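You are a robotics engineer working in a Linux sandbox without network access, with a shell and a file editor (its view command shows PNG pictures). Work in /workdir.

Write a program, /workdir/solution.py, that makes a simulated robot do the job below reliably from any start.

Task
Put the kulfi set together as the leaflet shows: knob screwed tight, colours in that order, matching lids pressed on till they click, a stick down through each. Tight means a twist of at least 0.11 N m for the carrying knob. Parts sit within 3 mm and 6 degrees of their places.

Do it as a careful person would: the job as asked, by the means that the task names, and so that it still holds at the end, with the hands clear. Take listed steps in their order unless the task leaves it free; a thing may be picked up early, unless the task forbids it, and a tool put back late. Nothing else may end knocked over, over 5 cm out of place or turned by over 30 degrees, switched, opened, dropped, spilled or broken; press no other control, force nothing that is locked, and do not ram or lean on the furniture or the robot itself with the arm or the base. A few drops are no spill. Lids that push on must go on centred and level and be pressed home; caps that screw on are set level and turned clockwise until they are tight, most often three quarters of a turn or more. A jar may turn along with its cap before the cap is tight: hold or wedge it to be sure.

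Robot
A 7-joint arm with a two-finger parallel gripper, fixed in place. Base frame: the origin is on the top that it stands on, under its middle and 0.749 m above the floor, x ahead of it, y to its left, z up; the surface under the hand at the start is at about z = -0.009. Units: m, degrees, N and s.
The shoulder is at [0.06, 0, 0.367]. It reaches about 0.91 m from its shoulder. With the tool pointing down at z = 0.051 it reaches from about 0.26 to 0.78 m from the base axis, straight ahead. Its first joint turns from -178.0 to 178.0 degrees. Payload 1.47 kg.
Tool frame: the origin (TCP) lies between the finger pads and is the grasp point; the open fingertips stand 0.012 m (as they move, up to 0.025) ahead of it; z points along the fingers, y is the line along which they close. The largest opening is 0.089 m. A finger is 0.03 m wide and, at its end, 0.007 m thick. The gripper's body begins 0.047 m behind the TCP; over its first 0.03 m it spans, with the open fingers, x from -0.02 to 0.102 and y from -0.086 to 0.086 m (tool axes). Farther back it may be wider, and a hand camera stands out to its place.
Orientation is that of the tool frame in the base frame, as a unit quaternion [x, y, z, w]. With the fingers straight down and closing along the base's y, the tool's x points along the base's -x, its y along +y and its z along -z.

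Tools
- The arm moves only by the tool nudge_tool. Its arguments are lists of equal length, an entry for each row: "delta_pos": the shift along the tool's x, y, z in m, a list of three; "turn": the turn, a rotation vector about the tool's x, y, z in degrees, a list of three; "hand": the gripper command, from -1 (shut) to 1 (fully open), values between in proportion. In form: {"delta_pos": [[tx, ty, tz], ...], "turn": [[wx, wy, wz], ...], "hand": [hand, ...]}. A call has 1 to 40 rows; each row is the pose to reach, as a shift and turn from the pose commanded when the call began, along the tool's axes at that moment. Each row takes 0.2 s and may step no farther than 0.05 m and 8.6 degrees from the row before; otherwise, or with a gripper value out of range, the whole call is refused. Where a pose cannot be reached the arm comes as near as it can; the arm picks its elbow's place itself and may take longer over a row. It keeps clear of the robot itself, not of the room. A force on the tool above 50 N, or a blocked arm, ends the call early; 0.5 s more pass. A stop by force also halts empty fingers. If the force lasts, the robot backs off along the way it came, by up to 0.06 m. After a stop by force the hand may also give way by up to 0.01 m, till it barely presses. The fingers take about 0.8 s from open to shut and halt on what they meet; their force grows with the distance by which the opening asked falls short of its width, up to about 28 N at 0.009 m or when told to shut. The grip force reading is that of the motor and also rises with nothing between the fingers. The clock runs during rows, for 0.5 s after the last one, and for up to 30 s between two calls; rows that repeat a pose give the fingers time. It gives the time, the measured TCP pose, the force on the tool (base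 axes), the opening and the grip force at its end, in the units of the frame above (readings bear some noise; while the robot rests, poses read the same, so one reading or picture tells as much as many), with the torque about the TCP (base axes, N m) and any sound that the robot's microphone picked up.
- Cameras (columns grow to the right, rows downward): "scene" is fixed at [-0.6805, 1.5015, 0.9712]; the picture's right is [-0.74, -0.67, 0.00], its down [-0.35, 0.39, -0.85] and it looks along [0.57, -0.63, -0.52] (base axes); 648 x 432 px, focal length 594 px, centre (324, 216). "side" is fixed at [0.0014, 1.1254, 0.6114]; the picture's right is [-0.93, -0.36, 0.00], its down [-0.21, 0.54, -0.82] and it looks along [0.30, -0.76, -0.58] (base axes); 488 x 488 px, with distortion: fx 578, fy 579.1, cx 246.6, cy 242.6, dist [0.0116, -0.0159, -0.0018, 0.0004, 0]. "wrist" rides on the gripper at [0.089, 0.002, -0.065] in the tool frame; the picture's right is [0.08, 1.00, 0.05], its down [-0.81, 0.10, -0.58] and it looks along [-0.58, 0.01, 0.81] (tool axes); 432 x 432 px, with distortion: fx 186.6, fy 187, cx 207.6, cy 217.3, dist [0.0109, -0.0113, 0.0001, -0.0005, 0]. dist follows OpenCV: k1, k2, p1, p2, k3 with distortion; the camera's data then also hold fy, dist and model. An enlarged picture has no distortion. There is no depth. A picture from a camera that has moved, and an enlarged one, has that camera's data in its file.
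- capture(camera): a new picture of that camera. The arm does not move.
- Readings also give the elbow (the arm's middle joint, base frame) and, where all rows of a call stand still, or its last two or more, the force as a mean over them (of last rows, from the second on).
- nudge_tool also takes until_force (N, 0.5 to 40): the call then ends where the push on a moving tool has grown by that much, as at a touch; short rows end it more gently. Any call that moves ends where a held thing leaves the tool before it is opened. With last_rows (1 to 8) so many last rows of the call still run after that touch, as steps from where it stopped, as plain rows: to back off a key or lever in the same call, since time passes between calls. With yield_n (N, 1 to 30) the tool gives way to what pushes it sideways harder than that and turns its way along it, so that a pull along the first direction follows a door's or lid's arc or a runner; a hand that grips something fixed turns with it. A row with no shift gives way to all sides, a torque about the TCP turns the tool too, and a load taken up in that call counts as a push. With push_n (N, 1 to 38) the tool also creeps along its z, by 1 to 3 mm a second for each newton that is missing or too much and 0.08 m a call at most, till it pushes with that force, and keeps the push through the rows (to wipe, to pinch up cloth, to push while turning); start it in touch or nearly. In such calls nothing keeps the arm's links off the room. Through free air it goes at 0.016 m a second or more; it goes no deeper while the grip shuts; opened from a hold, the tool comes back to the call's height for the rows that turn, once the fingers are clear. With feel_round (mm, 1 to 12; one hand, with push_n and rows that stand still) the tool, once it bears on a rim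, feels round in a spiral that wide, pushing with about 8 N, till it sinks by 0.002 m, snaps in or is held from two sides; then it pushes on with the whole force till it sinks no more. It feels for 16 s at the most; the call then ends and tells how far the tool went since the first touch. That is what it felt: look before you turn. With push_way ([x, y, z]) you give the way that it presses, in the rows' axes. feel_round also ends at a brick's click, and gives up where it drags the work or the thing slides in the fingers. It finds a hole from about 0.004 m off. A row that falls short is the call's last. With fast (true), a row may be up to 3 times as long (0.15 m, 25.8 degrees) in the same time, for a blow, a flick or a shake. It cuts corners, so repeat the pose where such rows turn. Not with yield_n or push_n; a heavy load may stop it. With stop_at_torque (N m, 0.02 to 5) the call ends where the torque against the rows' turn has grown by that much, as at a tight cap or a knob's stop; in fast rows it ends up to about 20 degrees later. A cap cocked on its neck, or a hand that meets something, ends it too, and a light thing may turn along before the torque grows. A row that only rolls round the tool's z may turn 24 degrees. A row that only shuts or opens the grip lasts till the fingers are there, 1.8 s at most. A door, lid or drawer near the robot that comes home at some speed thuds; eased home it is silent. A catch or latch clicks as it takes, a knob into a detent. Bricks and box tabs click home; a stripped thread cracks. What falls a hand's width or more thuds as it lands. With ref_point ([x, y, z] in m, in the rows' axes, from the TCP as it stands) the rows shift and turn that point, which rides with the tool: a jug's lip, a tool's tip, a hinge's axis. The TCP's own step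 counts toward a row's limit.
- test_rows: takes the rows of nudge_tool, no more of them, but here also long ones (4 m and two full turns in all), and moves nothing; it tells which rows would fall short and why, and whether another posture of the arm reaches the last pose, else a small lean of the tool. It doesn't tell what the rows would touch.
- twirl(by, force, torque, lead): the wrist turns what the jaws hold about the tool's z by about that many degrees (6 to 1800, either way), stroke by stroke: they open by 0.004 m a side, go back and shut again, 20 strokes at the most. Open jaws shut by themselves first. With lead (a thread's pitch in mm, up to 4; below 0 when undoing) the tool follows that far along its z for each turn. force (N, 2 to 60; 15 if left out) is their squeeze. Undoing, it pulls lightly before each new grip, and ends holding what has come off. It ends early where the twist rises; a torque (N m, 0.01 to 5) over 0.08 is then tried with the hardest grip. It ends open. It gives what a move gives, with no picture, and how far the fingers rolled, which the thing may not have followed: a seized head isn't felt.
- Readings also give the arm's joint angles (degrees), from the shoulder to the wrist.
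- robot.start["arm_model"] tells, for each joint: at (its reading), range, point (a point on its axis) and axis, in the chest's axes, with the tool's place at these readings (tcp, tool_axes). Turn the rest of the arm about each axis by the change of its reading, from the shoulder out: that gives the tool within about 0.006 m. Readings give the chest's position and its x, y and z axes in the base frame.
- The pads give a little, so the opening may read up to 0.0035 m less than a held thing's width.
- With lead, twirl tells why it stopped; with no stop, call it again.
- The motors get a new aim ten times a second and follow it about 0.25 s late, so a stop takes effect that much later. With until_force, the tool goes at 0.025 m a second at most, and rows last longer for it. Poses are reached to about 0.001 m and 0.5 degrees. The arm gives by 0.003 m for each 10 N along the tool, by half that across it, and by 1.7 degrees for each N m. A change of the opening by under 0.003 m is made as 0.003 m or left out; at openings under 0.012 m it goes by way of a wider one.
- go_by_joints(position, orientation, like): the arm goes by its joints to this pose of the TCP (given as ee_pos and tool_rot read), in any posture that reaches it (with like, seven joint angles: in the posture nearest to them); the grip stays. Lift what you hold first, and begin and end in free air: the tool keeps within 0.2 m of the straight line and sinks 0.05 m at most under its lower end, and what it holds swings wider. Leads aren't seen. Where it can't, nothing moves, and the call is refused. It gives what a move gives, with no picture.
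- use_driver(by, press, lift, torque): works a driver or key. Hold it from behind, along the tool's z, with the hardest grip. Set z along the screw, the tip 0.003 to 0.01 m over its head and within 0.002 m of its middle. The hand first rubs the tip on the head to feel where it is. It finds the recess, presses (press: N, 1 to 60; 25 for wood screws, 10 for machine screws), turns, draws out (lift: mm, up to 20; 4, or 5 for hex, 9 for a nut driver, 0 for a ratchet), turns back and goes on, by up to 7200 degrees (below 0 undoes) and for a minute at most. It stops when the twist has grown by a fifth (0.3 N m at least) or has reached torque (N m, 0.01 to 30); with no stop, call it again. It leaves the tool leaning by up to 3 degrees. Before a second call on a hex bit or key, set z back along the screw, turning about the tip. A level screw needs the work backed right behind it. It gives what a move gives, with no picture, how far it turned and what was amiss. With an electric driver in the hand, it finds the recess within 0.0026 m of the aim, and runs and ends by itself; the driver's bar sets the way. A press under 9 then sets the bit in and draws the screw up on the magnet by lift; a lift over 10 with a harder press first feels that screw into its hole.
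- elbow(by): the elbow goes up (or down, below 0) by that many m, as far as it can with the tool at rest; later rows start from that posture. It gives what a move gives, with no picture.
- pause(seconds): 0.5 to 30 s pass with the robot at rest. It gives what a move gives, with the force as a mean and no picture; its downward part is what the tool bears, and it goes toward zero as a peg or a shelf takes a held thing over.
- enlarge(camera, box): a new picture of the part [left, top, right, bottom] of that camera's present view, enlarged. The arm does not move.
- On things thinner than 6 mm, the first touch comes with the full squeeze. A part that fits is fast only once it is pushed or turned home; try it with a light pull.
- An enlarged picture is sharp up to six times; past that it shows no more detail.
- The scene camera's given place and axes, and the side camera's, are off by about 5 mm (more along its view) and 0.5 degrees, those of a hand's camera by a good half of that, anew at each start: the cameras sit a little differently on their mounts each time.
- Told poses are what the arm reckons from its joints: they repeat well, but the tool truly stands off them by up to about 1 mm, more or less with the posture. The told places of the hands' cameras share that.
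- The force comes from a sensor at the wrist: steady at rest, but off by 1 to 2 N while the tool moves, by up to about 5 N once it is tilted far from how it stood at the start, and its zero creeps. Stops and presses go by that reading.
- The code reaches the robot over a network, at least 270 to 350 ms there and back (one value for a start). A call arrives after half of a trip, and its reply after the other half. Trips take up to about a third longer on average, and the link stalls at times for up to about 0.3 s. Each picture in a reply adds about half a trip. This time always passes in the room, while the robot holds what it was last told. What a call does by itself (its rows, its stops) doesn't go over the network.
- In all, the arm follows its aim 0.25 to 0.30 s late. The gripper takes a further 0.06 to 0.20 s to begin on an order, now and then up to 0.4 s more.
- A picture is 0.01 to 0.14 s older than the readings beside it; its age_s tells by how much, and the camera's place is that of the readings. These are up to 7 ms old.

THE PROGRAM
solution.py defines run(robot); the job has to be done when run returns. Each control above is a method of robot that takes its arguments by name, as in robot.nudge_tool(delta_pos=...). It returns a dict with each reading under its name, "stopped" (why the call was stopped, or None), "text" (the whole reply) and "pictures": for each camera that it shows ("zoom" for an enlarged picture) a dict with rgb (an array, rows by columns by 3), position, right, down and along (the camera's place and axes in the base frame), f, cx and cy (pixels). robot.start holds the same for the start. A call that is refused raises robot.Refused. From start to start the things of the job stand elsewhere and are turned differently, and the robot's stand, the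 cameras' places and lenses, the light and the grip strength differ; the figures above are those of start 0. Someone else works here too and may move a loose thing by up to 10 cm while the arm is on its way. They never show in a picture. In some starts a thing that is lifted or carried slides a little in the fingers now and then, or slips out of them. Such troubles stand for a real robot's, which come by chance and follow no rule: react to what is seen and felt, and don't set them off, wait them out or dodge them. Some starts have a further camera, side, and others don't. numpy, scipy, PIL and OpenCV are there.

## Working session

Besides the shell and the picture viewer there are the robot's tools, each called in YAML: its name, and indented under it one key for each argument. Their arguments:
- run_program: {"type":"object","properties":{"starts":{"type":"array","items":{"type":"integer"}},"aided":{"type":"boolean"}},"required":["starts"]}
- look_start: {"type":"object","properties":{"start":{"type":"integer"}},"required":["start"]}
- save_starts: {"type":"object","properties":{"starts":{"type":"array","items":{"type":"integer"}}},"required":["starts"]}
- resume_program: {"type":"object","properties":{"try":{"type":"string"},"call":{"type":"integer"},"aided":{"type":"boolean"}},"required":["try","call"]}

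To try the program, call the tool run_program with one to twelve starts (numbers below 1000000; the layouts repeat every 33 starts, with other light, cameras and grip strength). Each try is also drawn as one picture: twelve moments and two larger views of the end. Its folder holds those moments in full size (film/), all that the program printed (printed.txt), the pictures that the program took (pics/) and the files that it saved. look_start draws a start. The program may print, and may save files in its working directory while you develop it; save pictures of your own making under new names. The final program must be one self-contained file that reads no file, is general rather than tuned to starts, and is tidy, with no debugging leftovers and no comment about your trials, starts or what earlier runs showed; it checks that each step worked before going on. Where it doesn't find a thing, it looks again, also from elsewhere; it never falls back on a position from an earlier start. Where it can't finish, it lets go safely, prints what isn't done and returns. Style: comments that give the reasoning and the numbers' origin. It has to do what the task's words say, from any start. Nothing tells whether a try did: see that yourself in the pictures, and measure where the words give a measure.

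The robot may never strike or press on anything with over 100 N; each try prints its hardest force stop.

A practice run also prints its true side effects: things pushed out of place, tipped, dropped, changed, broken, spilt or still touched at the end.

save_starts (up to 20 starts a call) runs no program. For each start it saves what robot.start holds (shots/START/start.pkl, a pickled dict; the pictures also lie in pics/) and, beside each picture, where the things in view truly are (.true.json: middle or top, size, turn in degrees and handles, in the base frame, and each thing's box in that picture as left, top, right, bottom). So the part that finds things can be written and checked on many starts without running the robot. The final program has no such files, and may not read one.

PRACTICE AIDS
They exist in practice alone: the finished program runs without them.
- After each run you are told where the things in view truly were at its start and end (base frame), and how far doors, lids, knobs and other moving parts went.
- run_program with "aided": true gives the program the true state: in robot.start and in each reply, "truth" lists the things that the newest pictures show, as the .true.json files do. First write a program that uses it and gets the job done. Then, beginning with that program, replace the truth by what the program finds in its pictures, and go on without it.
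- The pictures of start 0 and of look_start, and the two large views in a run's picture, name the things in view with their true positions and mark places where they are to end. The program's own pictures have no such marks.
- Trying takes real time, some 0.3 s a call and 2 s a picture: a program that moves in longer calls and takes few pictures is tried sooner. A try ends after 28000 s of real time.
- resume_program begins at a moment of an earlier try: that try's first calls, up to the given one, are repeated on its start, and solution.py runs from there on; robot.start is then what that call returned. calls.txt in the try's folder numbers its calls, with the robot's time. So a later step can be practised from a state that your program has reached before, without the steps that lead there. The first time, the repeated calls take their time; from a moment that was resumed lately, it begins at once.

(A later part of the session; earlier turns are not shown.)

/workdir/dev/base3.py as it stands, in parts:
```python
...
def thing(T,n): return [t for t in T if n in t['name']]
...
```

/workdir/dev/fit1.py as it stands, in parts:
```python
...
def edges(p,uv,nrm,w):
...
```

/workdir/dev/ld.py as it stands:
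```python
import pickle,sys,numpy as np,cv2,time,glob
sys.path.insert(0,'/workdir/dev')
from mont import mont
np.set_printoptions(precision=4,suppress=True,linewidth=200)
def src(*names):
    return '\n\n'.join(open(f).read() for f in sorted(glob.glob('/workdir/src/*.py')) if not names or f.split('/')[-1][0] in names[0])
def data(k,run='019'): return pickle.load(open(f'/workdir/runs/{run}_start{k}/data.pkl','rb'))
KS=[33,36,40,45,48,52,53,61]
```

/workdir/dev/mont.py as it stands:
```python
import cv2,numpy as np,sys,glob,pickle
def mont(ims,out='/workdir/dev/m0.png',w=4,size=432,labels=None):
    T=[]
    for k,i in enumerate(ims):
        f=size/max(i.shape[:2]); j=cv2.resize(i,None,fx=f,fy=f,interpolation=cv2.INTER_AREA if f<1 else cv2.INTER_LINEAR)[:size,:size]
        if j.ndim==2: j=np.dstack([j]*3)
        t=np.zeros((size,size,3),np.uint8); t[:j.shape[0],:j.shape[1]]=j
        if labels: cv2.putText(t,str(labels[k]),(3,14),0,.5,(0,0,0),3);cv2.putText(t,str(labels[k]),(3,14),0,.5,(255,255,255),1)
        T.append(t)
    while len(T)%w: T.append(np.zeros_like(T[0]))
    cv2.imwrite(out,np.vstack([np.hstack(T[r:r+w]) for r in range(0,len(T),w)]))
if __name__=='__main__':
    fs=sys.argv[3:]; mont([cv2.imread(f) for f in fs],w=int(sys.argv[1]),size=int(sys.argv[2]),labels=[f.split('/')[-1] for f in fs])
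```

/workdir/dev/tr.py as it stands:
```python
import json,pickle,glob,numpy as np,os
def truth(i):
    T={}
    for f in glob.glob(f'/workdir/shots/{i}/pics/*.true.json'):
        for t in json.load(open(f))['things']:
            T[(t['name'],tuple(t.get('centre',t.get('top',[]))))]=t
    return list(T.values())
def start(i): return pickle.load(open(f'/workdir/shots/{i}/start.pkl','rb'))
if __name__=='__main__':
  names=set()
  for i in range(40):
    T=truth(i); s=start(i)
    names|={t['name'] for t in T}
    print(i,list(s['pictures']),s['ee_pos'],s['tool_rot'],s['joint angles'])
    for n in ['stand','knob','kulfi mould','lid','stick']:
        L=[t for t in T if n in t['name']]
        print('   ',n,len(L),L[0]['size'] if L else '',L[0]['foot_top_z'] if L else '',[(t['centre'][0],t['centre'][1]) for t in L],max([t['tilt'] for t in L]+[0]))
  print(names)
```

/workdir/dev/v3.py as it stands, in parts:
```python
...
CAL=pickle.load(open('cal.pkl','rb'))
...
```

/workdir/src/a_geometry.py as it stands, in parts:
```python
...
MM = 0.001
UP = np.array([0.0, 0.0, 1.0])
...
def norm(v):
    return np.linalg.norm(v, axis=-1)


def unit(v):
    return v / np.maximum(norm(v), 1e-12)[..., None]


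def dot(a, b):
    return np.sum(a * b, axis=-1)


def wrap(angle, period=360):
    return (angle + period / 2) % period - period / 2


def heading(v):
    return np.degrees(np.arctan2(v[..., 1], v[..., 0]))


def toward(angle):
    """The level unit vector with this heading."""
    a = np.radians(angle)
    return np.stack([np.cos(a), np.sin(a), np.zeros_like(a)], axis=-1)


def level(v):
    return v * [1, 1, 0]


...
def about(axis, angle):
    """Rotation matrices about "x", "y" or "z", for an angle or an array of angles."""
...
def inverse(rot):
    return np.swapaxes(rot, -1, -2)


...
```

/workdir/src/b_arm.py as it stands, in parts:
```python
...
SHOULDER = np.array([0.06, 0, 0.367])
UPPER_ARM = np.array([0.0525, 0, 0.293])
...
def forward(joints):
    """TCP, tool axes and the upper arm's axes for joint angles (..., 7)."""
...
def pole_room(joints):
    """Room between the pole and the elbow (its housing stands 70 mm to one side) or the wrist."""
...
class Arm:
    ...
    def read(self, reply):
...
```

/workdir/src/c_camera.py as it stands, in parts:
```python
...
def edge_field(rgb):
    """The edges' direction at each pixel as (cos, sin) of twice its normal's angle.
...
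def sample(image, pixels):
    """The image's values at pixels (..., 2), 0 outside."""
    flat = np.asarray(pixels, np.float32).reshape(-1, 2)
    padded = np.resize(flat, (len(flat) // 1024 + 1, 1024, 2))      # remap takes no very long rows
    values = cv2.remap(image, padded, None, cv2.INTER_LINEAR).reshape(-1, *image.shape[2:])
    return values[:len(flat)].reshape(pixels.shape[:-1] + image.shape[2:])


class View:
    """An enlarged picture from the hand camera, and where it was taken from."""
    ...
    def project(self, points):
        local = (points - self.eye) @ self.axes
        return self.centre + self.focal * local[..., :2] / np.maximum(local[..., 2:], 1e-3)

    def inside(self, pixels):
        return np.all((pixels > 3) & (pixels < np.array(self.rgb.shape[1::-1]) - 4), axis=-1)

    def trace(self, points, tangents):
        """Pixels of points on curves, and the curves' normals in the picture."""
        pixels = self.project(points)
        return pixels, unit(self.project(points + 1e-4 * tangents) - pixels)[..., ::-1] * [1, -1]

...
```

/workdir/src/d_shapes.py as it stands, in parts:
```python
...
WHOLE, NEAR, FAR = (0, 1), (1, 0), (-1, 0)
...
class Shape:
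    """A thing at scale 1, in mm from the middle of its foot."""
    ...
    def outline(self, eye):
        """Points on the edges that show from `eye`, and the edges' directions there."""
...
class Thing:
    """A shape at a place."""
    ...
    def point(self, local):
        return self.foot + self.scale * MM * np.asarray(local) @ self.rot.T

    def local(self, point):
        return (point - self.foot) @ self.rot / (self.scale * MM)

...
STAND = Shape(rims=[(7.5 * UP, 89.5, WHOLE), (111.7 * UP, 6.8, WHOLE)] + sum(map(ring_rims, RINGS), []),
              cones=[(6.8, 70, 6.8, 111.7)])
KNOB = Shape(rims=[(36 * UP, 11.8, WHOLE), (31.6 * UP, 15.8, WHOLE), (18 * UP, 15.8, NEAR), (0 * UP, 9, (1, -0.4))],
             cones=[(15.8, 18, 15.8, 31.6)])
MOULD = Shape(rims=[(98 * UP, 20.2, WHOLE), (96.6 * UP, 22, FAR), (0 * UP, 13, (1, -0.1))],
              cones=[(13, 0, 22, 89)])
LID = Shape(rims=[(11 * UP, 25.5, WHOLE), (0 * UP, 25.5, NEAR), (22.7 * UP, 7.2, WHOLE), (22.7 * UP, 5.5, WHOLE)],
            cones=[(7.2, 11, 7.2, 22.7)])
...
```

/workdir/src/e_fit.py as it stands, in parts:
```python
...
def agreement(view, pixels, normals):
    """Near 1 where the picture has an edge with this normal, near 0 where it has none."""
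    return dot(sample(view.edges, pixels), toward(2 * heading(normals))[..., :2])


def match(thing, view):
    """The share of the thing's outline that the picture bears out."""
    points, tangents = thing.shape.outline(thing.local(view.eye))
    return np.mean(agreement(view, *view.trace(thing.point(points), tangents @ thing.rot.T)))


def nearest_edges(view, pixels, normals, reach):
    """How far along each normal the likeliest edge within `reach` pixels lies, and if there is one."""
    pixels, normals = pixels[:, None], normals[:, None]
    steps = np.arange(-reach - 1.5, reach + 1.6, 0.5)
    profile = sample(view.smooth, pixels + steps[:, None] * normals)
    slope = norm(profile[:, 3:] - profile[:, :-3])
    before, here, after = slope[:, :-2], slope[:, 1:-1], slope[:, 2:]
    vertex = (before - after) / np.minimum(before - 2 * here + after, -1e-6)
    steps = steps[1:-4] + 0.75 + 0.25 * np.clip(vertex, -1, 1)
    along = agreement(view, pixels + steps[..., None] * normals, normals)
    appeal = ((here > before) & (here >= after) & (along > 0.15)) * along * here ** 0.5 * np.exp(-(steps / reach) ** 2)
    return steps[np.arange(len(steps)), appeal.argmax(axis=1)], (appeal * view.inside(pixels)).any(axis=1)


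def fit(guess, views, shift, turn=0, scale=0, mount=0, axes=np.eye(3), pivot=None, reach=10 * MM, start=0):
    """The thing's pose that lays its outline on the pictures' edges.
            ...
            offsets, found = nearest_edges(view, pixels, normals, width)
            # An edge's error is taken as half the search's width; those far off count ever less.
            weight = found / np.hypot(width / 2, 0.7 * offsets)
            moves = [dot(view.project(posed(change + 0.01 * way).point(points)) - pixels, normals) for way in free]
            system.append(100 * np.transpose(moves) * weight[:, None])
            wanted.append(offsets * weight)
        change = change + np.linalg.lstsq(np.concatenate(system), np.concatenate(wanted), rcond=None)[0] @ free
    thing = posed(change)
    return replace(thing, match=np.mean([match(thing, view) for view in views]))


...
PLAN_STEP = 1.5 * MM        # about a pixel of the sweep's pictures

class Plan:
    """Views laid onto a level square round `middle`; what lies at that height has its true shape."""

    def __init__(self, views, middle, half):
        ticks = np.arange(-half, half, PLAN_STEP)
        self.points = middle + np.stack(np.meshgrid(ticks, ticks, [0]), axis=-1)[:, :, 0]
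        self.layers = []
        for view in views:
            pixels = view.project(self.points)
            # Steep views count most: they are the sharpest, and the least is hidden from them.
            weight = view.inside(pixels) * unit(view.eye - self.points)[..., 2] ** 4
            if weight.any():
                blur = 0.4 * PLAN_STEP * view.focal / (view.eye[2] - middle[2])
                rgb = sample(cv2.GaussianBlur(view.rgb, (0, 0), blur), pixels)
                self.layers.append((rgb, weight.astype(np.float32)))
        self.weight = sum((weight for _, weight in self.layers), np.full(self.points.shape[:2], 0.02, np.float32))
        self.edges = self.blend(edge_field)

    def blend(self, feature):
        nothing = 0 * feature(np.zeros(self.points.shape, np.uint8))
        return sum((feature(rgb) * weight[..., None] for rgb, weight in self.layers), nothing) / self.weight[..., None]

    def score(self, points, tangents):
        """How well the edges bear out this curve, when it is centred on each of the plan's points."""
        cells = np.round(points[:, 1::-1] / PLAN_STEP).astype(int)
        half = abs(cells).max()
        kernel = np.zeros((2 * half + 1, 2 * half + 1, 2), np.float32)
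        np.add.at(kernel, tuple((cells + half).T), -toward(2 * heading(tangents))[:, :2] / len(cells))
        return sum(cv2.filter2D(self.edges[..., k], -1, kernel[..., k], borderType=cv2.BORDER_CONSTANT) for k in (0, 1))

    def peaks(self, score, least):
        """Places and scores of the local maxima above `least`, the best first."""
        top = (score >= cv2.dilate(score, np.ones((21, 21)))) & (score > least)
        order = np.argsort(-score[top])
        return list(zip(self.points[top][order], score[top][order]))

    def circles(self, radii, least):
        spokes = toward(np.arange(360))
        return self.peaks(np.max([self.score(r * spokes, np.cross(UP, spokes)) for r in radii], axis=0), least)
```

View /workdir/dev/m0.png

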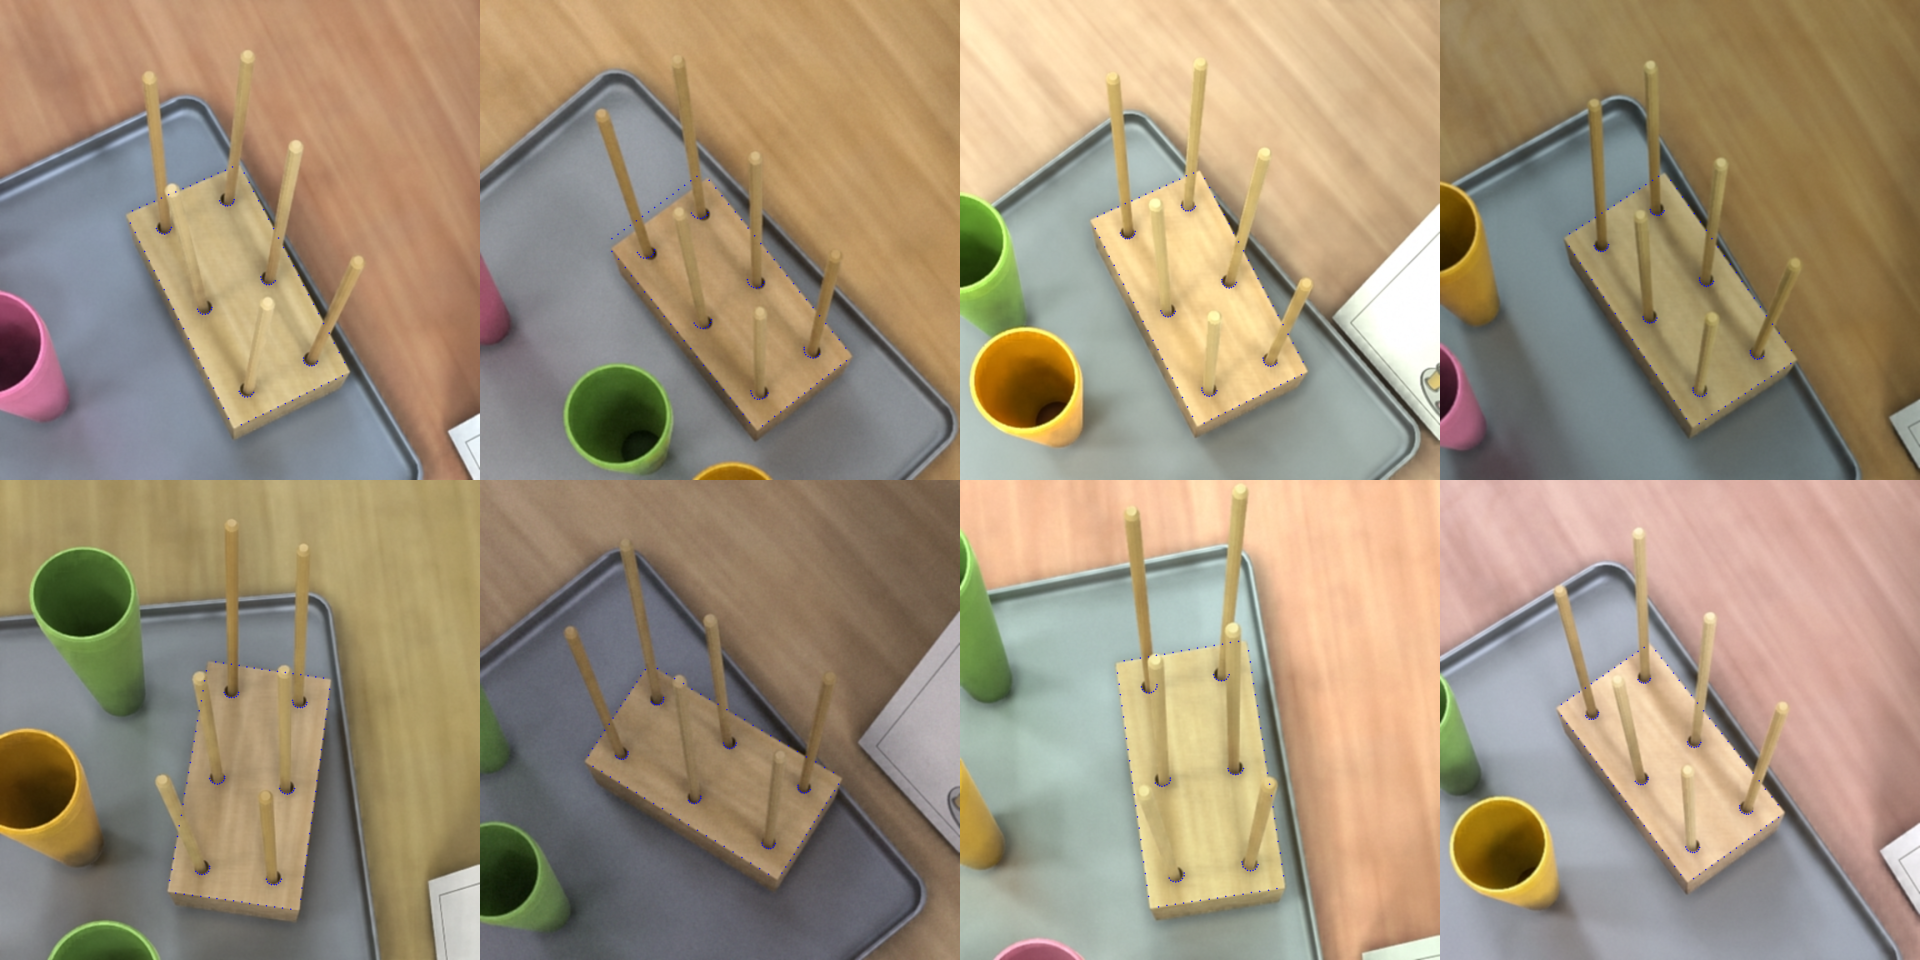

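```bash
cd /workdir/dev && cat > v4.py <<'E'
from v3 import *
px={33:(158,169,340,167),36:(795-480,197,759-480,375),40:(1060-960,237,1220-960,118),45:(1767-1440,177,1731-1440,358),48:(174,612-480,350,660-480),52:(625-480,650-480,806-480,652-480),53:(1112-960,656-480,1290-960,620-480),61:(1588-1440,660-480,1771-1440,661-480)}
from scipy.optimize import minimize
ims=[];LP={}
for k in KS:
    D=data(k); V=[View(p,CAL[k][3]) for t,p in D['views'] if t=='sweep']; S=np.array(D['truth'][0]['centre']); z=CAL[k][0][2]
    u=px[k]; a,b=[np.array([S[0]+.55-y*1.1/480,S[1]+.55-x*1.1/480,z]) for x,y in (u[:2],u[2:])]
    def grid(x,st=.004,m=0):
        U,Wv=np.meshgrid(np.arange(-.2-m,.2+m,st),np.arange(.3+2*m,-m,-st))
        R=about('z',heading(b-a)+x[1])@about('x',x[0]); return (a+b)/2+x[2]*.001*toward(heading(b-a)+90)+U[...,None]*R[:,0]+Wv[...,None]*R[:,1],R
    V=[v for v in V if v.inside(v.project(grid([70,0,0])[0])).mean()>.2]
    G=[cv2.GaussianBlur(norm(v.edges).astype(np.float32),(0,0),2) for v in V]
    def cost(x):
        g=grid(x)[0]; P=[v.project(g) for v in V]; I=np.array([sample(e,p) for e,p in zip(G,P)]); w=np.array([v.inside(p) for v,p in zip(V,P)])
        m=(I*w).sum(0)/(w.sum(0)+1e-9); return ((I-m)**2*w).sum()/np.maximum(w.sum(0)-1,0).sum()
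    l=min(range(55,86,2),key=lambda l:cost([l,0,0]))
    x=minimize(cost,[l,0,0],method='Nelder-Mead',options=dict(initial_simplex=np.array([l,0,0])+np.r_[np.zeros((1,3)),np.diag([1,1,3.])],xatol=.05,fatol=1)).x
    g,R=grid(x,.001,.04); im=np.zeros(g.shape); w=np.zeros(g.shape[:2])
    for v in V:
        p=v.project(g); ww=v.inside(p)*np.maximum(dot(unit(v.eye-g),R[:,2]),0)**6*(p[...,1]<395); im+=sample(v.rgb,p)*ww[...,None]; w+=ww
    ims.append((im/(w[...,None]+1e-12)).astype(np.uint8)[...,::-1])
    f=(a+b)/2+x[2]*.001*toward(heading(b-a)+90); LP[k]=(f,heading(b-a)+x[1])
    print(k,x.round(1),norm(b-a).round(3),len(V),'rel stand',(f-CAL[k][0])@about('z',LP[k][1]),'away',LP[k][1]+90,'az',heading(S-SHOULDER))
pickle.dump(LP,open('lp.pkl','wb'))
mont(ims,w=4,size=480)
E
python3 v4.py
```

```text
33 [60.1  1.  -1.7] 0.417 3 rel stand [0.0254 0.1625 0.    ] away 1.6629115650214317 az 57.313063458989454
36 [60.1 -0.4  0.5] 0.416 3 rel stand [0.0751 0.1492 0.    ] away 258.13412708638776 az -64.21519330552238
40 [ 59.9   4.1 -24.2] 0.457 5 rel stand [-0.0123  0.1739  0.    ] away 40.724308880575464 az 63.338328712969826
45 [ 60.    0.1 -10.9] 0.423 2 rel stand [0.0314 0.1562 0.    ] away 258.8990346868103 az -57.0365362530158
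48 [59.8  1.  -8.9] 0.418 7 rel stand [0.0008 0.1907 0.    ] away -14.295246852862036 az 10.76046930602808
52 [60.  -0.3  2.2] 0.415 6 rel stand [-0.0132  0.1594  0.    ] away -0.9406053409955746 az 36.74747095286392
53 [60.  -0.9 -2.4] 0.416 5 rel stand [0.0374 0.1821 0.    ] away 10.557327364428374 az 29.64632214040579
61 [60.1 -0.7  3.2] 0.419 7 rel stand [-0.0034  0.1396  0.    ] away -1.0605717427011 az 43.16150745823033
```

View /workdir/dev/m0.png

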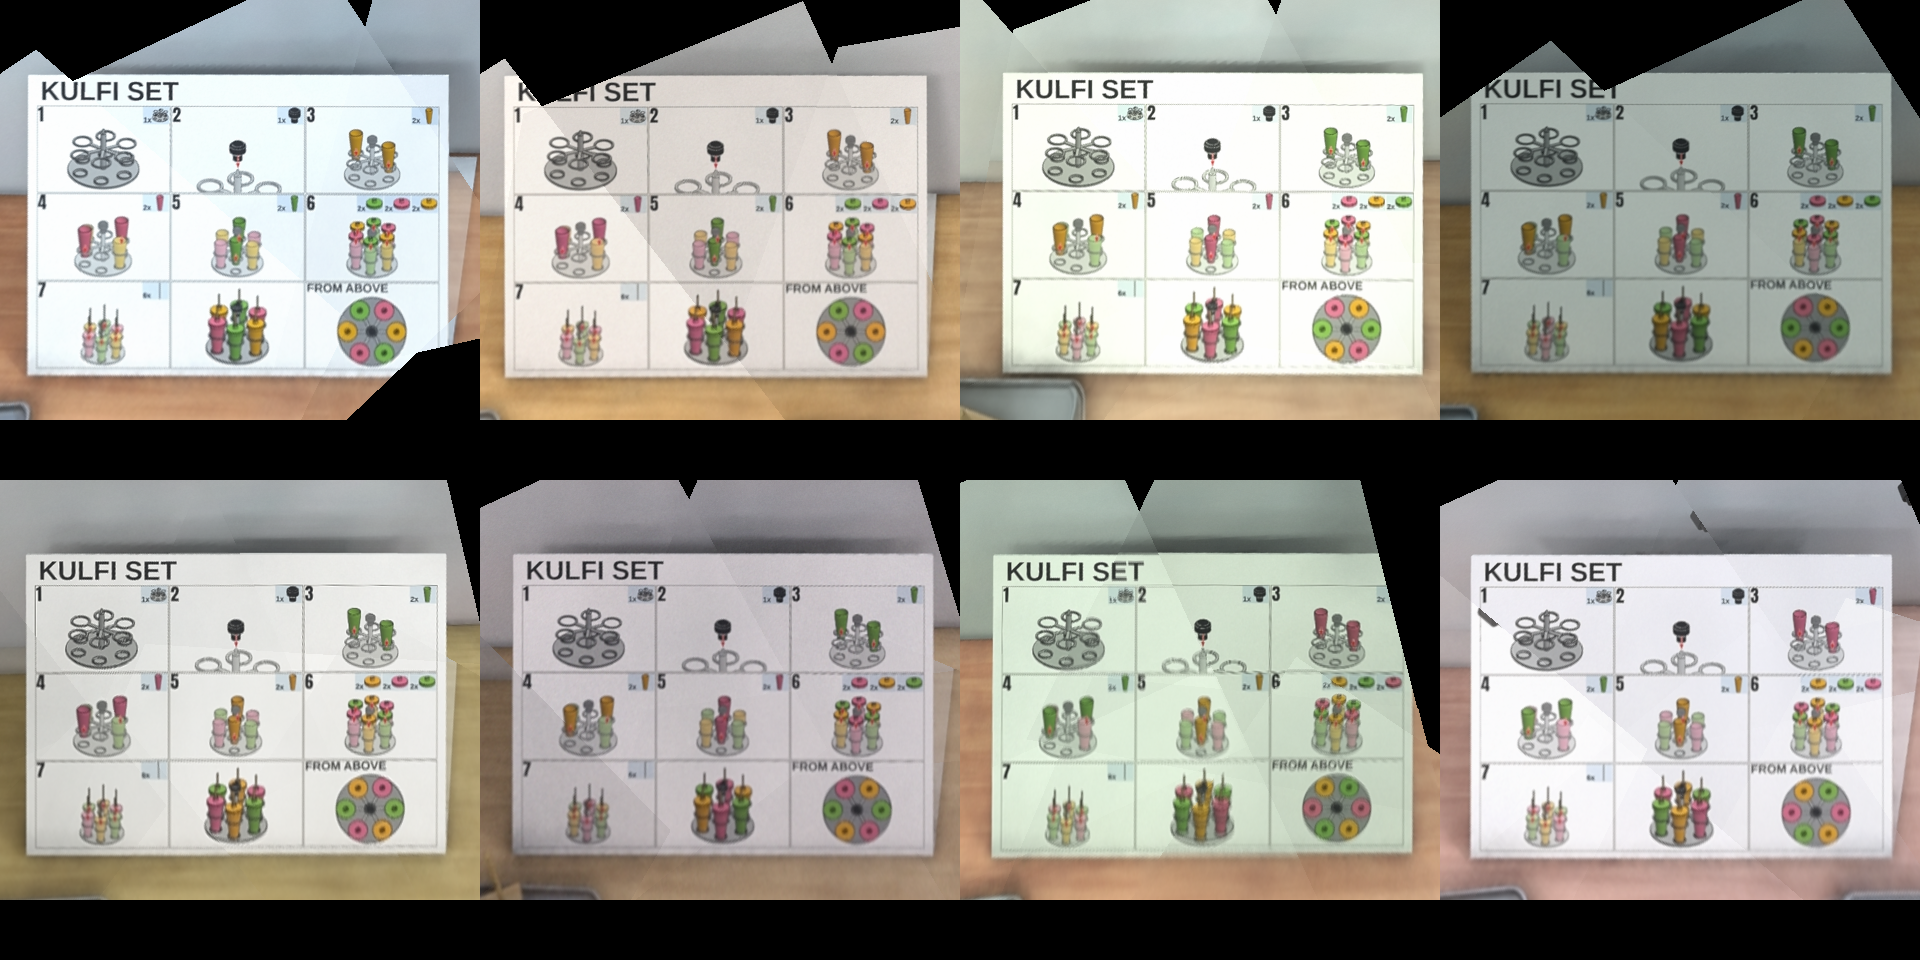

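```bash
cd /workdir && python3 - <<'E'
s=open('src/d_shapes.py').read()
s=s[:s.index('STICK = ')]+'''STICK = Shape(rims=[(150 * UP, 2.4, FAR)], cones=[(2.4, 33, 2.4, 150)])

HOLES = np.array([(x, y, 34) for x in (-45.3, 0, 45.3) for y in (-17.1, 17.1)])
BLOCK_TOP = [(-59.2, -31.1, 34), (59.2, -31.1, 34), (59.2, 31.1, 34), (-59.2, 31.1, 34)]
BLOCK = Shape(rims=[(hole, 3.6, NEAR) for hole in HOLES], lines=[(BLOCK_TOP[k - 1], BLOCK_TOP[k]) for k in range(4)])

# The leaflet: x runs to the reader's right, y up the sheet, which leans back.
LEAFLET_SLOPE = about("x", 60)
LEAFLET_ROWS = (3, 11, 98, 186, 273, 305)
LEAFLET = Shape(lines=[((-200, y, 0), (200, y, 0)) for y in LEAFLET_ROWS]
                + [((x, 11, 0), (x, 273, 0)) for x in (-210, -201, -67, 67, 201, 210)])
BLANK_PAPER = [(x, y, 0) for x in (-50, 50, 85, -85) for y in (45, 135, 235)]
STEP_MOULDS = [[(118, 240, 0), (151, 227, 0)], [(-153, 144, 0), (-116, 153, 0)], [(1, 154, 0), (-1, 132, 0)]]
FROM_ABOVE = (135, 48, 0) + 25 * toward(np.arange(0, 360, 60))
'''
open('src/d_shapes.py','w').write(s)
s=open('src/e_fit.py').read()
a=s.index('def match'); b=s.index('def nearest_edges')
s=s[:a]+'''def match(thing, views):
    """The share of the thing's outline that the pictures bear out."""
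    total, seen = 0, 0
    for view in views:
        points, tangents = thing.shape.outline(thing.local(view.eye))
        pixels, normals = view.trace(thing.point(points), tangents @ thing.rot.T)
        total += agreement(view, pixels, normals).sum()
        seen += view.inside(pixels).sum()
    return total / max(seen, len(points))


def best_pose(thing, views, feet, rots, thinning=1):
    """The thing in that one of many poses which the pictures bear out best."""
    feet, rots = np.broadcast_arrays(feet[..., None, :], inverse(rots))
    total = 0
    for view in views:
        points, tangents = (part[::thinning] for part in thing.shape.outline(thing.local(view.eye)))
        places = feet[..., :1, :] + thing.scale * MM * points @ rots
        total += agreement(view, *view.trace(places, tangents @ rots)).sum(axis=-1)
    best = np.unravel_index(total.argmax(), total.shape)
    return replace(thing, foot=feet[best][0], rot=rots[best].T)


'''+s[b:]
s=s.replace('np.mean([match(thing, view) for view in views])','match(thing, views)')
a=s.index('class Plan')
s=s[:a]+'''class Plan:
    """The views' edges laid onto a level square round `middle`.  What lies at that height has its
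    true shape there and the same place in all views; the rest is blurred."""

    def __init__(self, views, middle, half):
        ticks = np.arange(-half, half, PLAN_STEP)
        self.points = middle + np.stack(np.meshgrid(ticks, ticks, [0]), axis=-1)[:, :, 0]
        total, weights = np.zeros((len(ticks), len(ticks), 2)), 0.02
        for view in views:
            if view.inside(view.project(self.points[::8, ::8])).any():
                pixels = view.project(self.points)
                blur = 0.4 * PLAN_STEP * view.focal / (view.eye[2] - middle[2])
                # Steep views count most: they are the sharpest, and the least is hidden from them.
                weight = view.inside(pixels)[..., None] * unit(view.eye - self.points)[..., 2:] ** 4
                total += weight * edge_field(sample(cv2.GaussianBlur(view.rgb, (0, 0), blur), pixels))
                weights += weight
        self.edges = (total / weights).astype(np.float32)

    def score(self, points, tangents):
        """How well the edges bear out this curve when it is centred on each of the plan's points."""
        cells = np.round(points[:, 1::-1] / PLAN_STEP).astype(int)
        half = abs(cells).max()
        kernel = np.zeros((2 * half + 1, 2 * half + 1, 2), np.float32)
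        np.add.at(kernel, tuple((cells + half).T), -toward(2 * heading(tangents))[:, :2] / len(cells))
        return sum(cv2.filter2D(self.edges[..., k], -1, kernel[..., k], borderType=cv2.BORDER_CONSTANT) for k in (0, 1))

    def find(self, curves, least=0.2):
        """Where any of the curves shows, the clearest first: the place and the curve's index."""
        scores = np.array([self.score(*curve) for curve in curves])
        score = scores.max(axis=0)
        top = (score >= cv2.dilate(score, np.ones((21, 21)))) & (score > least)
        order = np.argsort(-score[top])
        return list(zip(self.points[top][order], scores[:, top].argmax(axis=0)[order]))


def circle(radius):
    spokes = toward(np.arange(360))
    return radius * spokes, np.cross(UP, spokes)


def clearest(views, point, count=3):
    """The views that show `point` best: well inside the picture, and from steeply above."""
    def merit(view):
        inside = view.inside(view.project(point + 0.03 * toward(np.arange(0, 360, 45)))).mean()
        return inside * unit(view.eye - point)[2]

    return sorted(views, key=merit, reverse=True)[:count]


# --------------------------------------------------------------------------------------- colours

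HUES = {"yellow": 40, "green": 100, "pink": -20}


def tint(thing, spots, radius, views):
    """The mean colour round these spots of a thing."""
    points = thing.point(np.reshape(spots, (-1, 1, 3)) + radius * toward(np.arange(0, 360, 30)))
    found = [sample(view.smooth, view.project(points))[view.inside(view.project(points))] for view in views]
    return np.concatenate(found + [np.ones((1, 3))]).mean(axis=0)


def colour_name(rgb):
    """The nearest of the set's colours, or "" for grey."""
    chroma = rgb @ toward(np.array([0, 120, 240])) / rgb.max()
    name = min(HUES, key=lambda name: abs(wrap(HUES[name] - heading(chroma))))
    return name if norm(chroma) > 0.15 and abs(wrap(HUES[name] - heading(chroma))) < 35 else ""
'''
open('src/e_fit.py','w').write(s)
E
cd dev && cat > v5.py <<'E'
from v3 import *
def hs(rgb):
    c=rgb @ toward(np.array([0, 120, 240])) / rgb.max(); return int(heading(c)),round(float(norm(c)),2),round(float(rgb.max()),2)
for k in KS:
    D=data(k); V=[View(p,CAL[k][3]) for t,p in D['views'] if t=='sweep']; st=Thing(STAND,*CAL[k][:3]); s=st.scale; z=st.foot[2]
    t=time.time()
    away=heading(st.foot-SHOULDER)+np.arange(-100,100,1.5)
    W=[v for v in V if norm(level(v.eye-st.foot))<.35]
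    rows=Thing(Shape(lines=[((-100, y, 0), (100, y, 0)) for y in LEAFLET_ROWS]),st.foot)
    L=best_pose(rows,W,st.foot+np.arange(.08,.3,.003)[:,None,None]*toward(away),about('z',away-90)@LEAFLET_SLOPE,6)
    L=best_pose(replace(L,shape=LEAFLET),W,L.foot+np.arange(-.2,.2,.002)[:,None]*L.rot[:,0],L.rot,2)
    L=fit(L,W,.003,1,reach=.004)
    white=tint(L,BLANK_PAPER,5,W)
    print(k,len(W),L.local(st.foot).round(),heading(L.rot[:,1]).round(1),round(L.match,2),white.round(),[hs(tint(L,x,3,W)/white)[:2] for x in STEP_MOULDS],[hs(tint(L,x,6,W)/white)[:2] for x in FROM_ABOVE[:3]],round(time.time()-t,1))
    for name,shape,h,r,cr,n in [('lid',LID,11,25.5,18,6),('mould',MOULD,97,21,14,6),('knob',KNOB,30,15.8,8,1)]:
        P=Plan(V,st.foot+(.004+h*s*MM)*UP,.6); out=[]
        for c,_ in P.find([circle(r*s*MM)])[:n+8]:
            W=clearest(V,c); f=fit(Thing(shape,c-h*s*MM*UP,s),W,.003,reach=.004)
            out.append((round(float(f.match),2),*hs(tint(f,h*UP,cr,W)/white),round(float(f.foot[2]-z)*1000,1)))
        print('  ',name,out[:n],'|',sorted(out[n:])[::-1][:2],round(time.time()-t,1))
    P=Plan(V,st.foot+(.004+34*s*MM)*UP,.6); pts,tan=BLOCK.outline(500*UP); R=about('z',np.arange(0,180,3))
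    out=[]
    for c,i in P.find([(pts@r.T*s*MM,tan@r.T) for r in R])[:4]:
        f=fit(Thing(BLOCK,c-34*s*MM*UP,s,R[i]),clearest(V,c),.003,(0,0,2),reach=.004); out.append((f.foot.round(3).tolist(),round(float(f.match),2)))
    print('   block',out[:2],round(time.time()-t,1))
E
python3 v5.py
```

```text
33 10 [-24. -82. 142.] 1.7 0.82 [237. 245. 248.] [(41, 0.66), (-13, 0.42), (98, 0.35)] [(42, 0.61), (-14, 0.39), (96, 0.42)] 0.8
   lid [(0.8, 48, 0.68, 1.04, 3.5), (0.75, -30, 0.27, 1.04, 2.4), (0.78, 98, 0.39, 0.94, 3.5), (0.77, -29, 0.29, 1.03, 2.9), (0.77, 99, 0.38, 0.93, 1.7), (0.81, 49, 0.57, 1.05, 4.1)] | [(0.38, -143, 0.08, 0.75, 7.2), (0.26, -6, 0.41, 0.63, -0.4)] 3.0
   mould [(0.94, 41, 0.88, 0.48, 3.8), (0.97, 41, 0.88, 0.47, 4.2), (0.89, 96, 0.56, 0.33, -1.1), (0.82, -19, 0.49, 0.48, 2.7), (0.69, -20, 0.49, 0.54, 1.3), (0.93, 97, 0.54, 0.39, 1.5)] | [(0.57, -103, 0.03, 0.6, -12.4), (0.45, -109, 0.04, 0.59, 0.4)] 5.2
   knob [(0.84, -138, 0.15, 0.41, 2.4)] | [(0.51, -144, 0.1, 0.81, -5.4), (0.5, 42, 0.71, 0.84, -1.4)] 7.3
   block [([0.377, 0.653, -0.005], 0.77), ([0.379, 0.609, -0.005], 0.45)] 12.3
36 8 [-70. -74. 130.] -102.6 0.78 [231. 225. 219.] [(35, 0.55), (-20, 0.39), (89, 0.34)] [(36, 0.57), (-20, 0.38), (87, 0.42)] 0.6
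   lid [(0.77, 43, 0.56, 1.01, 3.2), (0.72, 43, 0.54, 1.0, 2.1), (0.72, -31, 0.31, 0.98, 2.2), (0.71, 91, 0.4, 0.86, 0.9), (0.74, -30, 0.33, 0.98, 2.2), (0.75, 90, 0.43, 0.84, 2.1)] | [(0.4, -138, 0.07, 0.73, 10.2), (0.34, -138, 0.06, 0.68, -4.4)] 3.0
   mould [(0.88, -17, 0.53, 0.41, 3.1), (0.81, 93, 0.58, 0.35, -2.0), (0.92, 39, 0.87, 0.47, 2.5), (0.83, 93, 0.57, 0.34, 2.2), (0.93, 39, 0.86, 0.47, 1.6), (0.88, -17, 0.52, 0.41, 3.8)] | [(0.46, -140, 0.06, 0.69, 1.3), (0.45, 19, 0.04, 0.62, -9.0)] 5.2
   knob [(0.82, -138, 0.11, 0.38, 2.0)] | [(0.5, -140, 0.07, 0.81, -5.7), (0.45, -149, 0.04, 0.25, 0.9)] 7.3
   block [([0.493, -0.522, -0.004], 0.77), ([0.45, -0.513, -0.003], 0.38)] 12.1
40 10 [  1. -89. 152.] 40.8 0.72 [254. 254. 252.] [(92, 0.45), (40, 0.63), (-9, 0.35)] [(89, 0.44), (43, 0.62), (-11, 0.37)] 0.7
   lid [(0.8, 52, 0.59, 0.97, 4.7), (0.84, -19, 0.31, 0.96, 4.5), (0.81, 58, 0.53, 0.98, 4.9), (0.78, -26, 0.24, 0.98, 5.3), (0.81, 95, 0.4, 0.93, 5.4), (0.78, 92, 0.43, 0.94, 4.3)] | [(0.46, -20, 0.54, 0.48, -10.7), (0.45, 89, 0.65, 0.34, -2.3)] 3.2
   mould [(1.0, 36, 0.85, 0.5, 3.8), (0.95, 36, 0.84, 0.5, 5.3), (0.86, 89, 0.65, 0.32, -6.5), (0.9, -20, 0.54, 0.47, -4.2), (0.93, -19, 0.52, 0.46, 5.6), (0.88, 89, 0.64, 0.33, 1.6)] | [(0.39, 160, 0.04, 0.81, -0.9), (0.36, 101, 0.03, 0.8, -1.0)] 5.6
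   knob [(0.61, -20, 0.53, 0.32, 4.3)] | [(0.77, -170, 0.08, 0.35, 3.5), (0.56, 36, 0.85, 0.32, 19.2)] 7.9
   block [([0.104, 0.512, -0.0], 0.86), ([0.125, 0.473, 0.001], 0.46)] 13.0
45 10 [-31. -80. 138.] -101.6 0.72 [164. 175. 168.] [(96, 0.41), (39, 0.62), (-12, 0.37)] [(94, 0.41), (40, 0.61), (-12, 0.41)] 0.7
   lid [(0.77, 40, 0.52, 1.32, 4.5), (0.77, 41, 0.66, 1.31, 4.0), (0.74, -27, 0.33, 1.3, 4.7), (0.76, 96, 0.33, 1.13, 5.1), (0.76, -26, 0.39, 1.23, 4.7), (0.68, 93, 0.43, 1.1, 4.3)] | [(0.34, -139, 0.08, 0.92, 9.4), (0.27, -139, 0.09, 0.92, -0.6)] 2.9
   mould [(0.91, 38, 0.85, 0.5, 5.5), (0.84, -20, 0.53, 0.48, 6.2), (0.81, 94, 0.58, 0.39, -1.3), (0.87, -20, 0.52, 0.51, 4.8), (0.86, 94, 0.58, 0.41, 1.9), (0.61, 38, 0.85, 0.55, 5.3)] | [(0.56, -113, 0.02, 0.61, -16.0), (0.53, -140, 0.08, 0.87, 7.8)] 5.0
   knob [(0.82, -140, 0.11, 0.53, 5.6)] | [(0.57, -139, 0.09, 0.92, -4.2), (0.41, 41, 0.67, 1.16, 5.3)] 7.1
   block [([0.554, -0.51, 0.003], 0.74), ([0.509, -0.504, 0.004], 0.39)] 12.1
48 12 [  3. -97. 167.] -14.3 0.79 [231. 231. 227.] [(90, 0.41), (-17, 0.4), (36, 0.53)] [(88, 0.38), (-16, 0.37), (38, 0.56)] 0.9
   lid [(0.82, 50, 0.5, 0.97, 4.7), (0.77, 48, 0.52, 0.99, 4.8), (0.77, -22, 0.29, 0.96, 4.6), (0.78, -22, 0.29, 0.96, 4.6), (0.8, 95, 0.36, 0.87, 4.3), (0.82, 95, 0.37, 0.84, 4.4)] | [(0.31, 95, 0.35, 0.35, -2.5), (0.29, -137, 0.06, 0.73, 7.8)] 3.3
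   mould [(0.98, 37, 0.75, 0.37, 4.2), (0.94, 37, 0.78, 0.4, 5.0), (0.91, -17, 0.48, 0.39, 4.8), (0.93, -17, 0.47, 0.4, 2.3), (0.85, 92, 0.52, 0.28, 4.2), (0.86, 92, 0.51, 0.28, 2.3)] | [(0.41, -137, 0.06, 0.76, 4.3), (0.35, 18, 0.12, 0.69, 6.9)] 5.6
   knob [(0.79, -136, 0.1, 0.37, 4.5)] | [(0.49, -17, 0.52, 0.25, 16.4), (0.47, 40, 0.66, 0.35, -2.1)] 7.7
   block [([0.446, 0.27, -0.005], 0.85), ([0.467, 0.311, -0.005], 0.49)] 12.1
52 10 [ 10. -82. 139.] -1.0 0.77 [197. 191. 194.] [(94, 0.4), (37, 0.58), (-15, 0.36)] [(93, 0.36), (39, 0.55), (-16, 0.37)] 0.7
   lid [(0.76, -21, 0.37, 1.08, 4.3), (0.72, 45, 0.77, 0.91, 3.8), (0.76, -21, 0.36, 1.06, 5.0), (0.76, 45, 0.69, 1.07, 5.4), (0.73, 96, 0.42, 0.87, 3.0), (0.71, 97, 0.39, 0.87, 2.9)] | [(0.36, -137, 0.07, 0.73, 5.6), (0.3, -144, 0.05, 0.85, -4.7)] 3.0
   mould [(0.92, 40, 0.81, 0.4, 4.5), (0.83, 96, 0.52, 0.28, -0.1), (0.9, 40, 0.81, 0.37, 2.6), (0.89, -15, 0.49, 0.36, 3.4), (0.88, -15, 0.48, 0.35, -4.3), (0.83, 96, 0.51, 0.29, 1.1)] | [(0.28, 28, 0.01, 0.99, 2.8), (0.28, -135, 0.04, 0.75, 1.1)] 5.3
   knob [(0.63, -131, 0.16, 0.17, 3.2)] | [(0.53, -14, 0.49, 0.23, 13.5), (0.48, 38, 0.65, 0.41, 3.0)] 7.4
   block [([0.377, 0.417, 0.004], 0.88), ([0.389, 0.376, 0.004], 0.41)] 12.3
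53 10 [-40. -93. 157.] 10.4 0.75 [215. 230. 210.] [(-13, 0.38), (93, 0.38), (38, 0.51)] [(-13, 0.36), (92, 0.38), (40, 0.57)] 0.7
   lid [(0.77, 48, 0.41, 1.1, 3.3), (0.79, 44, 0.53, 1.08, 4.4), (0.8, -41, 0.22, 1.1, 4.1), (0.75, -31, 0.29, 1.06, 4.3), (0.81, 86, 0.33, 1.05, 5.1), (0.77, 89, 0.36, 0.99, 4.4)] | [(0.36, -127, 0.06, 0.78, 3.1), (0.33, 94, 0.36, 0.45, 8.7)] 3.0
   mould [(0.92, 38, 0.79, 0.47, 4.1), (0.96, 37, 0.75, 0.48, 3.9), (0.89, 93, 0.5, 0.36, 3.8), (0.84, -15, 0.5, 0.47, -1.9), (0.82, -16, 0.47, 0.42, 4.8), (0.83, 93, 0.51, 0.34, 3.4)] | [(0.44, -121, 0.06, 0.84, -4.5), (0.3, 48, 0.07, 0.8, 10.1)] 5.3
   knob [(0.69, -139, 0.08, 0.33, 5.3)] | [(0.5, 39, 0.61, 0.39, 3.3), (0.49, 38, 0.63, 0.49, 0.6)] 7.5
   block [([0.304, 0.386, 0.002], 0.81), ([0.294, 0.433, -0.001], 0.47)] 11.6
61 12 [  1. -71. 121.] -1.1 0.81 [239. 238. 242.] [(-16, 0.39), (89, 0.4), (37, 0.53)] [(-15, 0.35), (89, 0.36), (39, 0.56)] 0.8
   lid [(0.76, 55, 0.43, 1.02, 1.9), (0.74, 94, 0.33, 0.99, 1.6), (0.74, 53, 0.44, 1.03, 2.6), (0.73, -29, 0.25, 1.01, 1.8), (0.69, -28, 0.27, 1.0, 1.9), (0.74, 94, 0.37, 0.92, 1.8)] | [(0.39, -138, 0.06, 0.67, 3.9), (0.38, -139, 0.06, 0.74, 11.2)] 3.2
   mould [(0.98, 42, 0.84, 0.42, 2.3), (0.9, 42, 0.85, 0.44, 0.8), (0.83, 95, 0.53, 0.26, -3.3), (0.88, -11, 0.5, 0.39, 0.6), (0.88, -10, 0.49, 0.38, 1.6), (0.9, 96, 0.51, 0.34, 1.6)] | [(0.39, -138, 0.06, 0.71, -2.8), (0.34, -81, 0.02, 0.74, -2.7)] 5.5
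   knob [(0.88, -136, 0.1, 0.46, 0.3)] | [(0.55, 41, 0.85, 0.27, 4.3), (0.46, -140, 0.07, 0.71, 0.9)] 7.6
   block [([0.341, 0.493, 0.001], 0.86), ([-0.2, 0.447, 0.004], 0.45)] 12.4
```

```bash
cd /workdir/dev && cat plate.py | head -40; python3 - <<'E'
from ld import *
exec(src('abcde'))
for q in [[-102,-28,-39,122,3,73,-100],[-79,-28,-39,122,3,73,-100],[-12,-59,44,172,41,65,-110]]:
    q=np.array(q,float); u=forward(q)[2]; e=SHOULDER+u@UPPER_ARM; print(pole_room(q),e,e-.07*u[:,1],e+.07*u[:,1],forward(q)[0])
from tr import start
m=start(0)['arm_model']; print(m)
E
grep -n go_by ../runs/019_start36/calls.txt | head -3; grep -n go_by ../runs/019_start40/calls.txt | sed -n 10,12p;  grep -n go_by ../runs/019_start45/calls.txt | head -3
```

```text
from tr import *
import cv2
from mont import mont
def proj(p,X):
    c=(np.array(X)-p['position'])@np.array([p['right'],p['down'],p['along']]).T
    return np.stack([p['cx']+p['f']*c[...,0]/c[...,2],p['cy']+p['f']*c[...,1]/c[...,2]],-1)
ims=[];L=[]
x0,x1,y,z0,z1=-.14,.14,.15,.07,.10
for i,cam in [(8,'side'),(19,'side'),(19,'scene'),(28,'side'),(28,'scene'),(16,'side'),(12,'scene'),(21,'scene')]:
    p=start(i)['pictures'][cam]; im=p['rgb'][...,::-1]
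    c=proj(p,[.08,0,.05]); h=p['f']*.28/np.linalg.norm(np.array(p['position'])-[.08,0,.05]); k=240/h
    A=np.array([[k,0,240-k*c[0]],[0,k,240-k*c[1]]]); im=cv2.warpAffine(im,A,(480,480),flags=cv2.INTER_CUBIC)
    im=(255*(im/255.)**.7).astype(np.uint8)
    for z in (z0,z1):
        for u in proj(p,[[x0,y,z],[x1,y,z],[x1,-y,z],[x0,-y,z]]): cv2.circle(im,tuple((A@np.r_[u-.5,1]).astype(int)),2,(0,0,255),-1)
    ims.append(im);L.append(f'{i} {cam}')
mont(ims,w=4,size=480,labels=L)
def tri(obs):
    A=np.zeros((3,3));b=np.zeros(3)
    for i,cam,u,v in obs:
        p=start(i)['pictures'][cam]; c=proj(p,[.08,0,.05]); h=p['f']*.28/np.linalg.norm(np.array(p['position'])-[.08,0,.05]); k=240/h
        uv=(np.array([u%480,v%480])-240)/k+c+.5
        d=np.array([p['right'],p['down'],p['along']]).T@[(uv[0]-p['cx'])/p['f'],(uv[1]-p['cy'])/p['f'],1]; d/=np.linalg.norm(d)
        print('   at z=.1',(p['position']+d*(.1-p['position'][2])/d[2]).round(3))
        M=np.eye(3)-np.outer(d,d); A+=M; b+=M@p['position']
    print(np.linalg.lstsq(A,b,rcond=None)[0].round(3))
tri([(19,'scene',1319,92),(16,'side',821,563),(8,'side',106,243),(19,'side',540,298),(28,'side',1545,262)])
tri([(19,'scene',1181,349),(16,'side',732,807),(12,'scene',1075,695),(28,'scene',144,640),(21,'scene',1601,604)])
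tri([(12,'scene',1086,588),(28,'scene',340,560)])
print('pole'); tri([(12,'scene',1353,620),(28,'scene',462,735),(19,'side',727,455),(16,'side',618,560)])
0.005189172043410628 [0.0488 0.1062 0.6449] [0.0037 0.1555 0.6242] [0.0939 0.0568 0.6655] [-0.2392 -0.2577  0.4426]
-0.034043325437870184 [0.0082 0.0934 0.6449] [-0.0526  0.1212  0.6242] [0.069  0.0656 0.6655] [-0.1147 -0.3541  0.4426]
0.0005961345274600183 [-0.1591  0.0838  0.5503] [-0.145   0.0294  0.592 ] [-0.1731  0.1383  0.5086] [0.2545 0.0922 0.2107]
{'at': [94.16, 7.1, 5.63, 109.1, -0.72, 63.88, -79.87], 'range': [[-175.0, 175.0], [-116.0, 118.0], [-175.0, 175.0], [-3.0, 181.0], [-175.0, 175.0], [-95.0, 178.0], [-175.0, 175.0]], 'point': [[0.06, 0.0, 0.0], [0.06, 0.0, 0.0], [0.0574, 0.0361, 0.2908], [0.0485, 0.0875, 0.2843], [-0.0103, 0.4239, 0.2029], [-0.0103, 0.4239, 0.2029], [-0.0236, 0.4987, 0.1058]], 'axis': [[0.0, 0.0, 1.0], [-0.9974, -0.0725, 0.0], [-0.009, 0.1233, 0.9923], [-0.9855, -0.1692, 0.0121], [-0.1572, 0.8837, -0.4409], [-0.9846, -0.1747, 0.0008], [-0.0006, -0.0009, -1.0]], 'slides': [False, False, False, False, False, False, False], 'tcp': [-0.0237, 0.4985, -0.044], 'tool_axes': [[-1.0, 0.0013, 0.0006], [0.0013, 1.0, -0.0009], [-0.0006, -0.0009, -1.0]]}
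3:3 5.2 s go_by_joints
4:4 8.4 s go_by_joints
7:7 11.7 s go_by_joints
30:30 28.4 s go_by_joints
31:31 30.8 s go_by_joints
34:34 33.4 s go_by_joints
3:3 4.8 s go_by_joints
4:4 8.5 s go_by_joints
7:7 11.0 s go_by_joints
```

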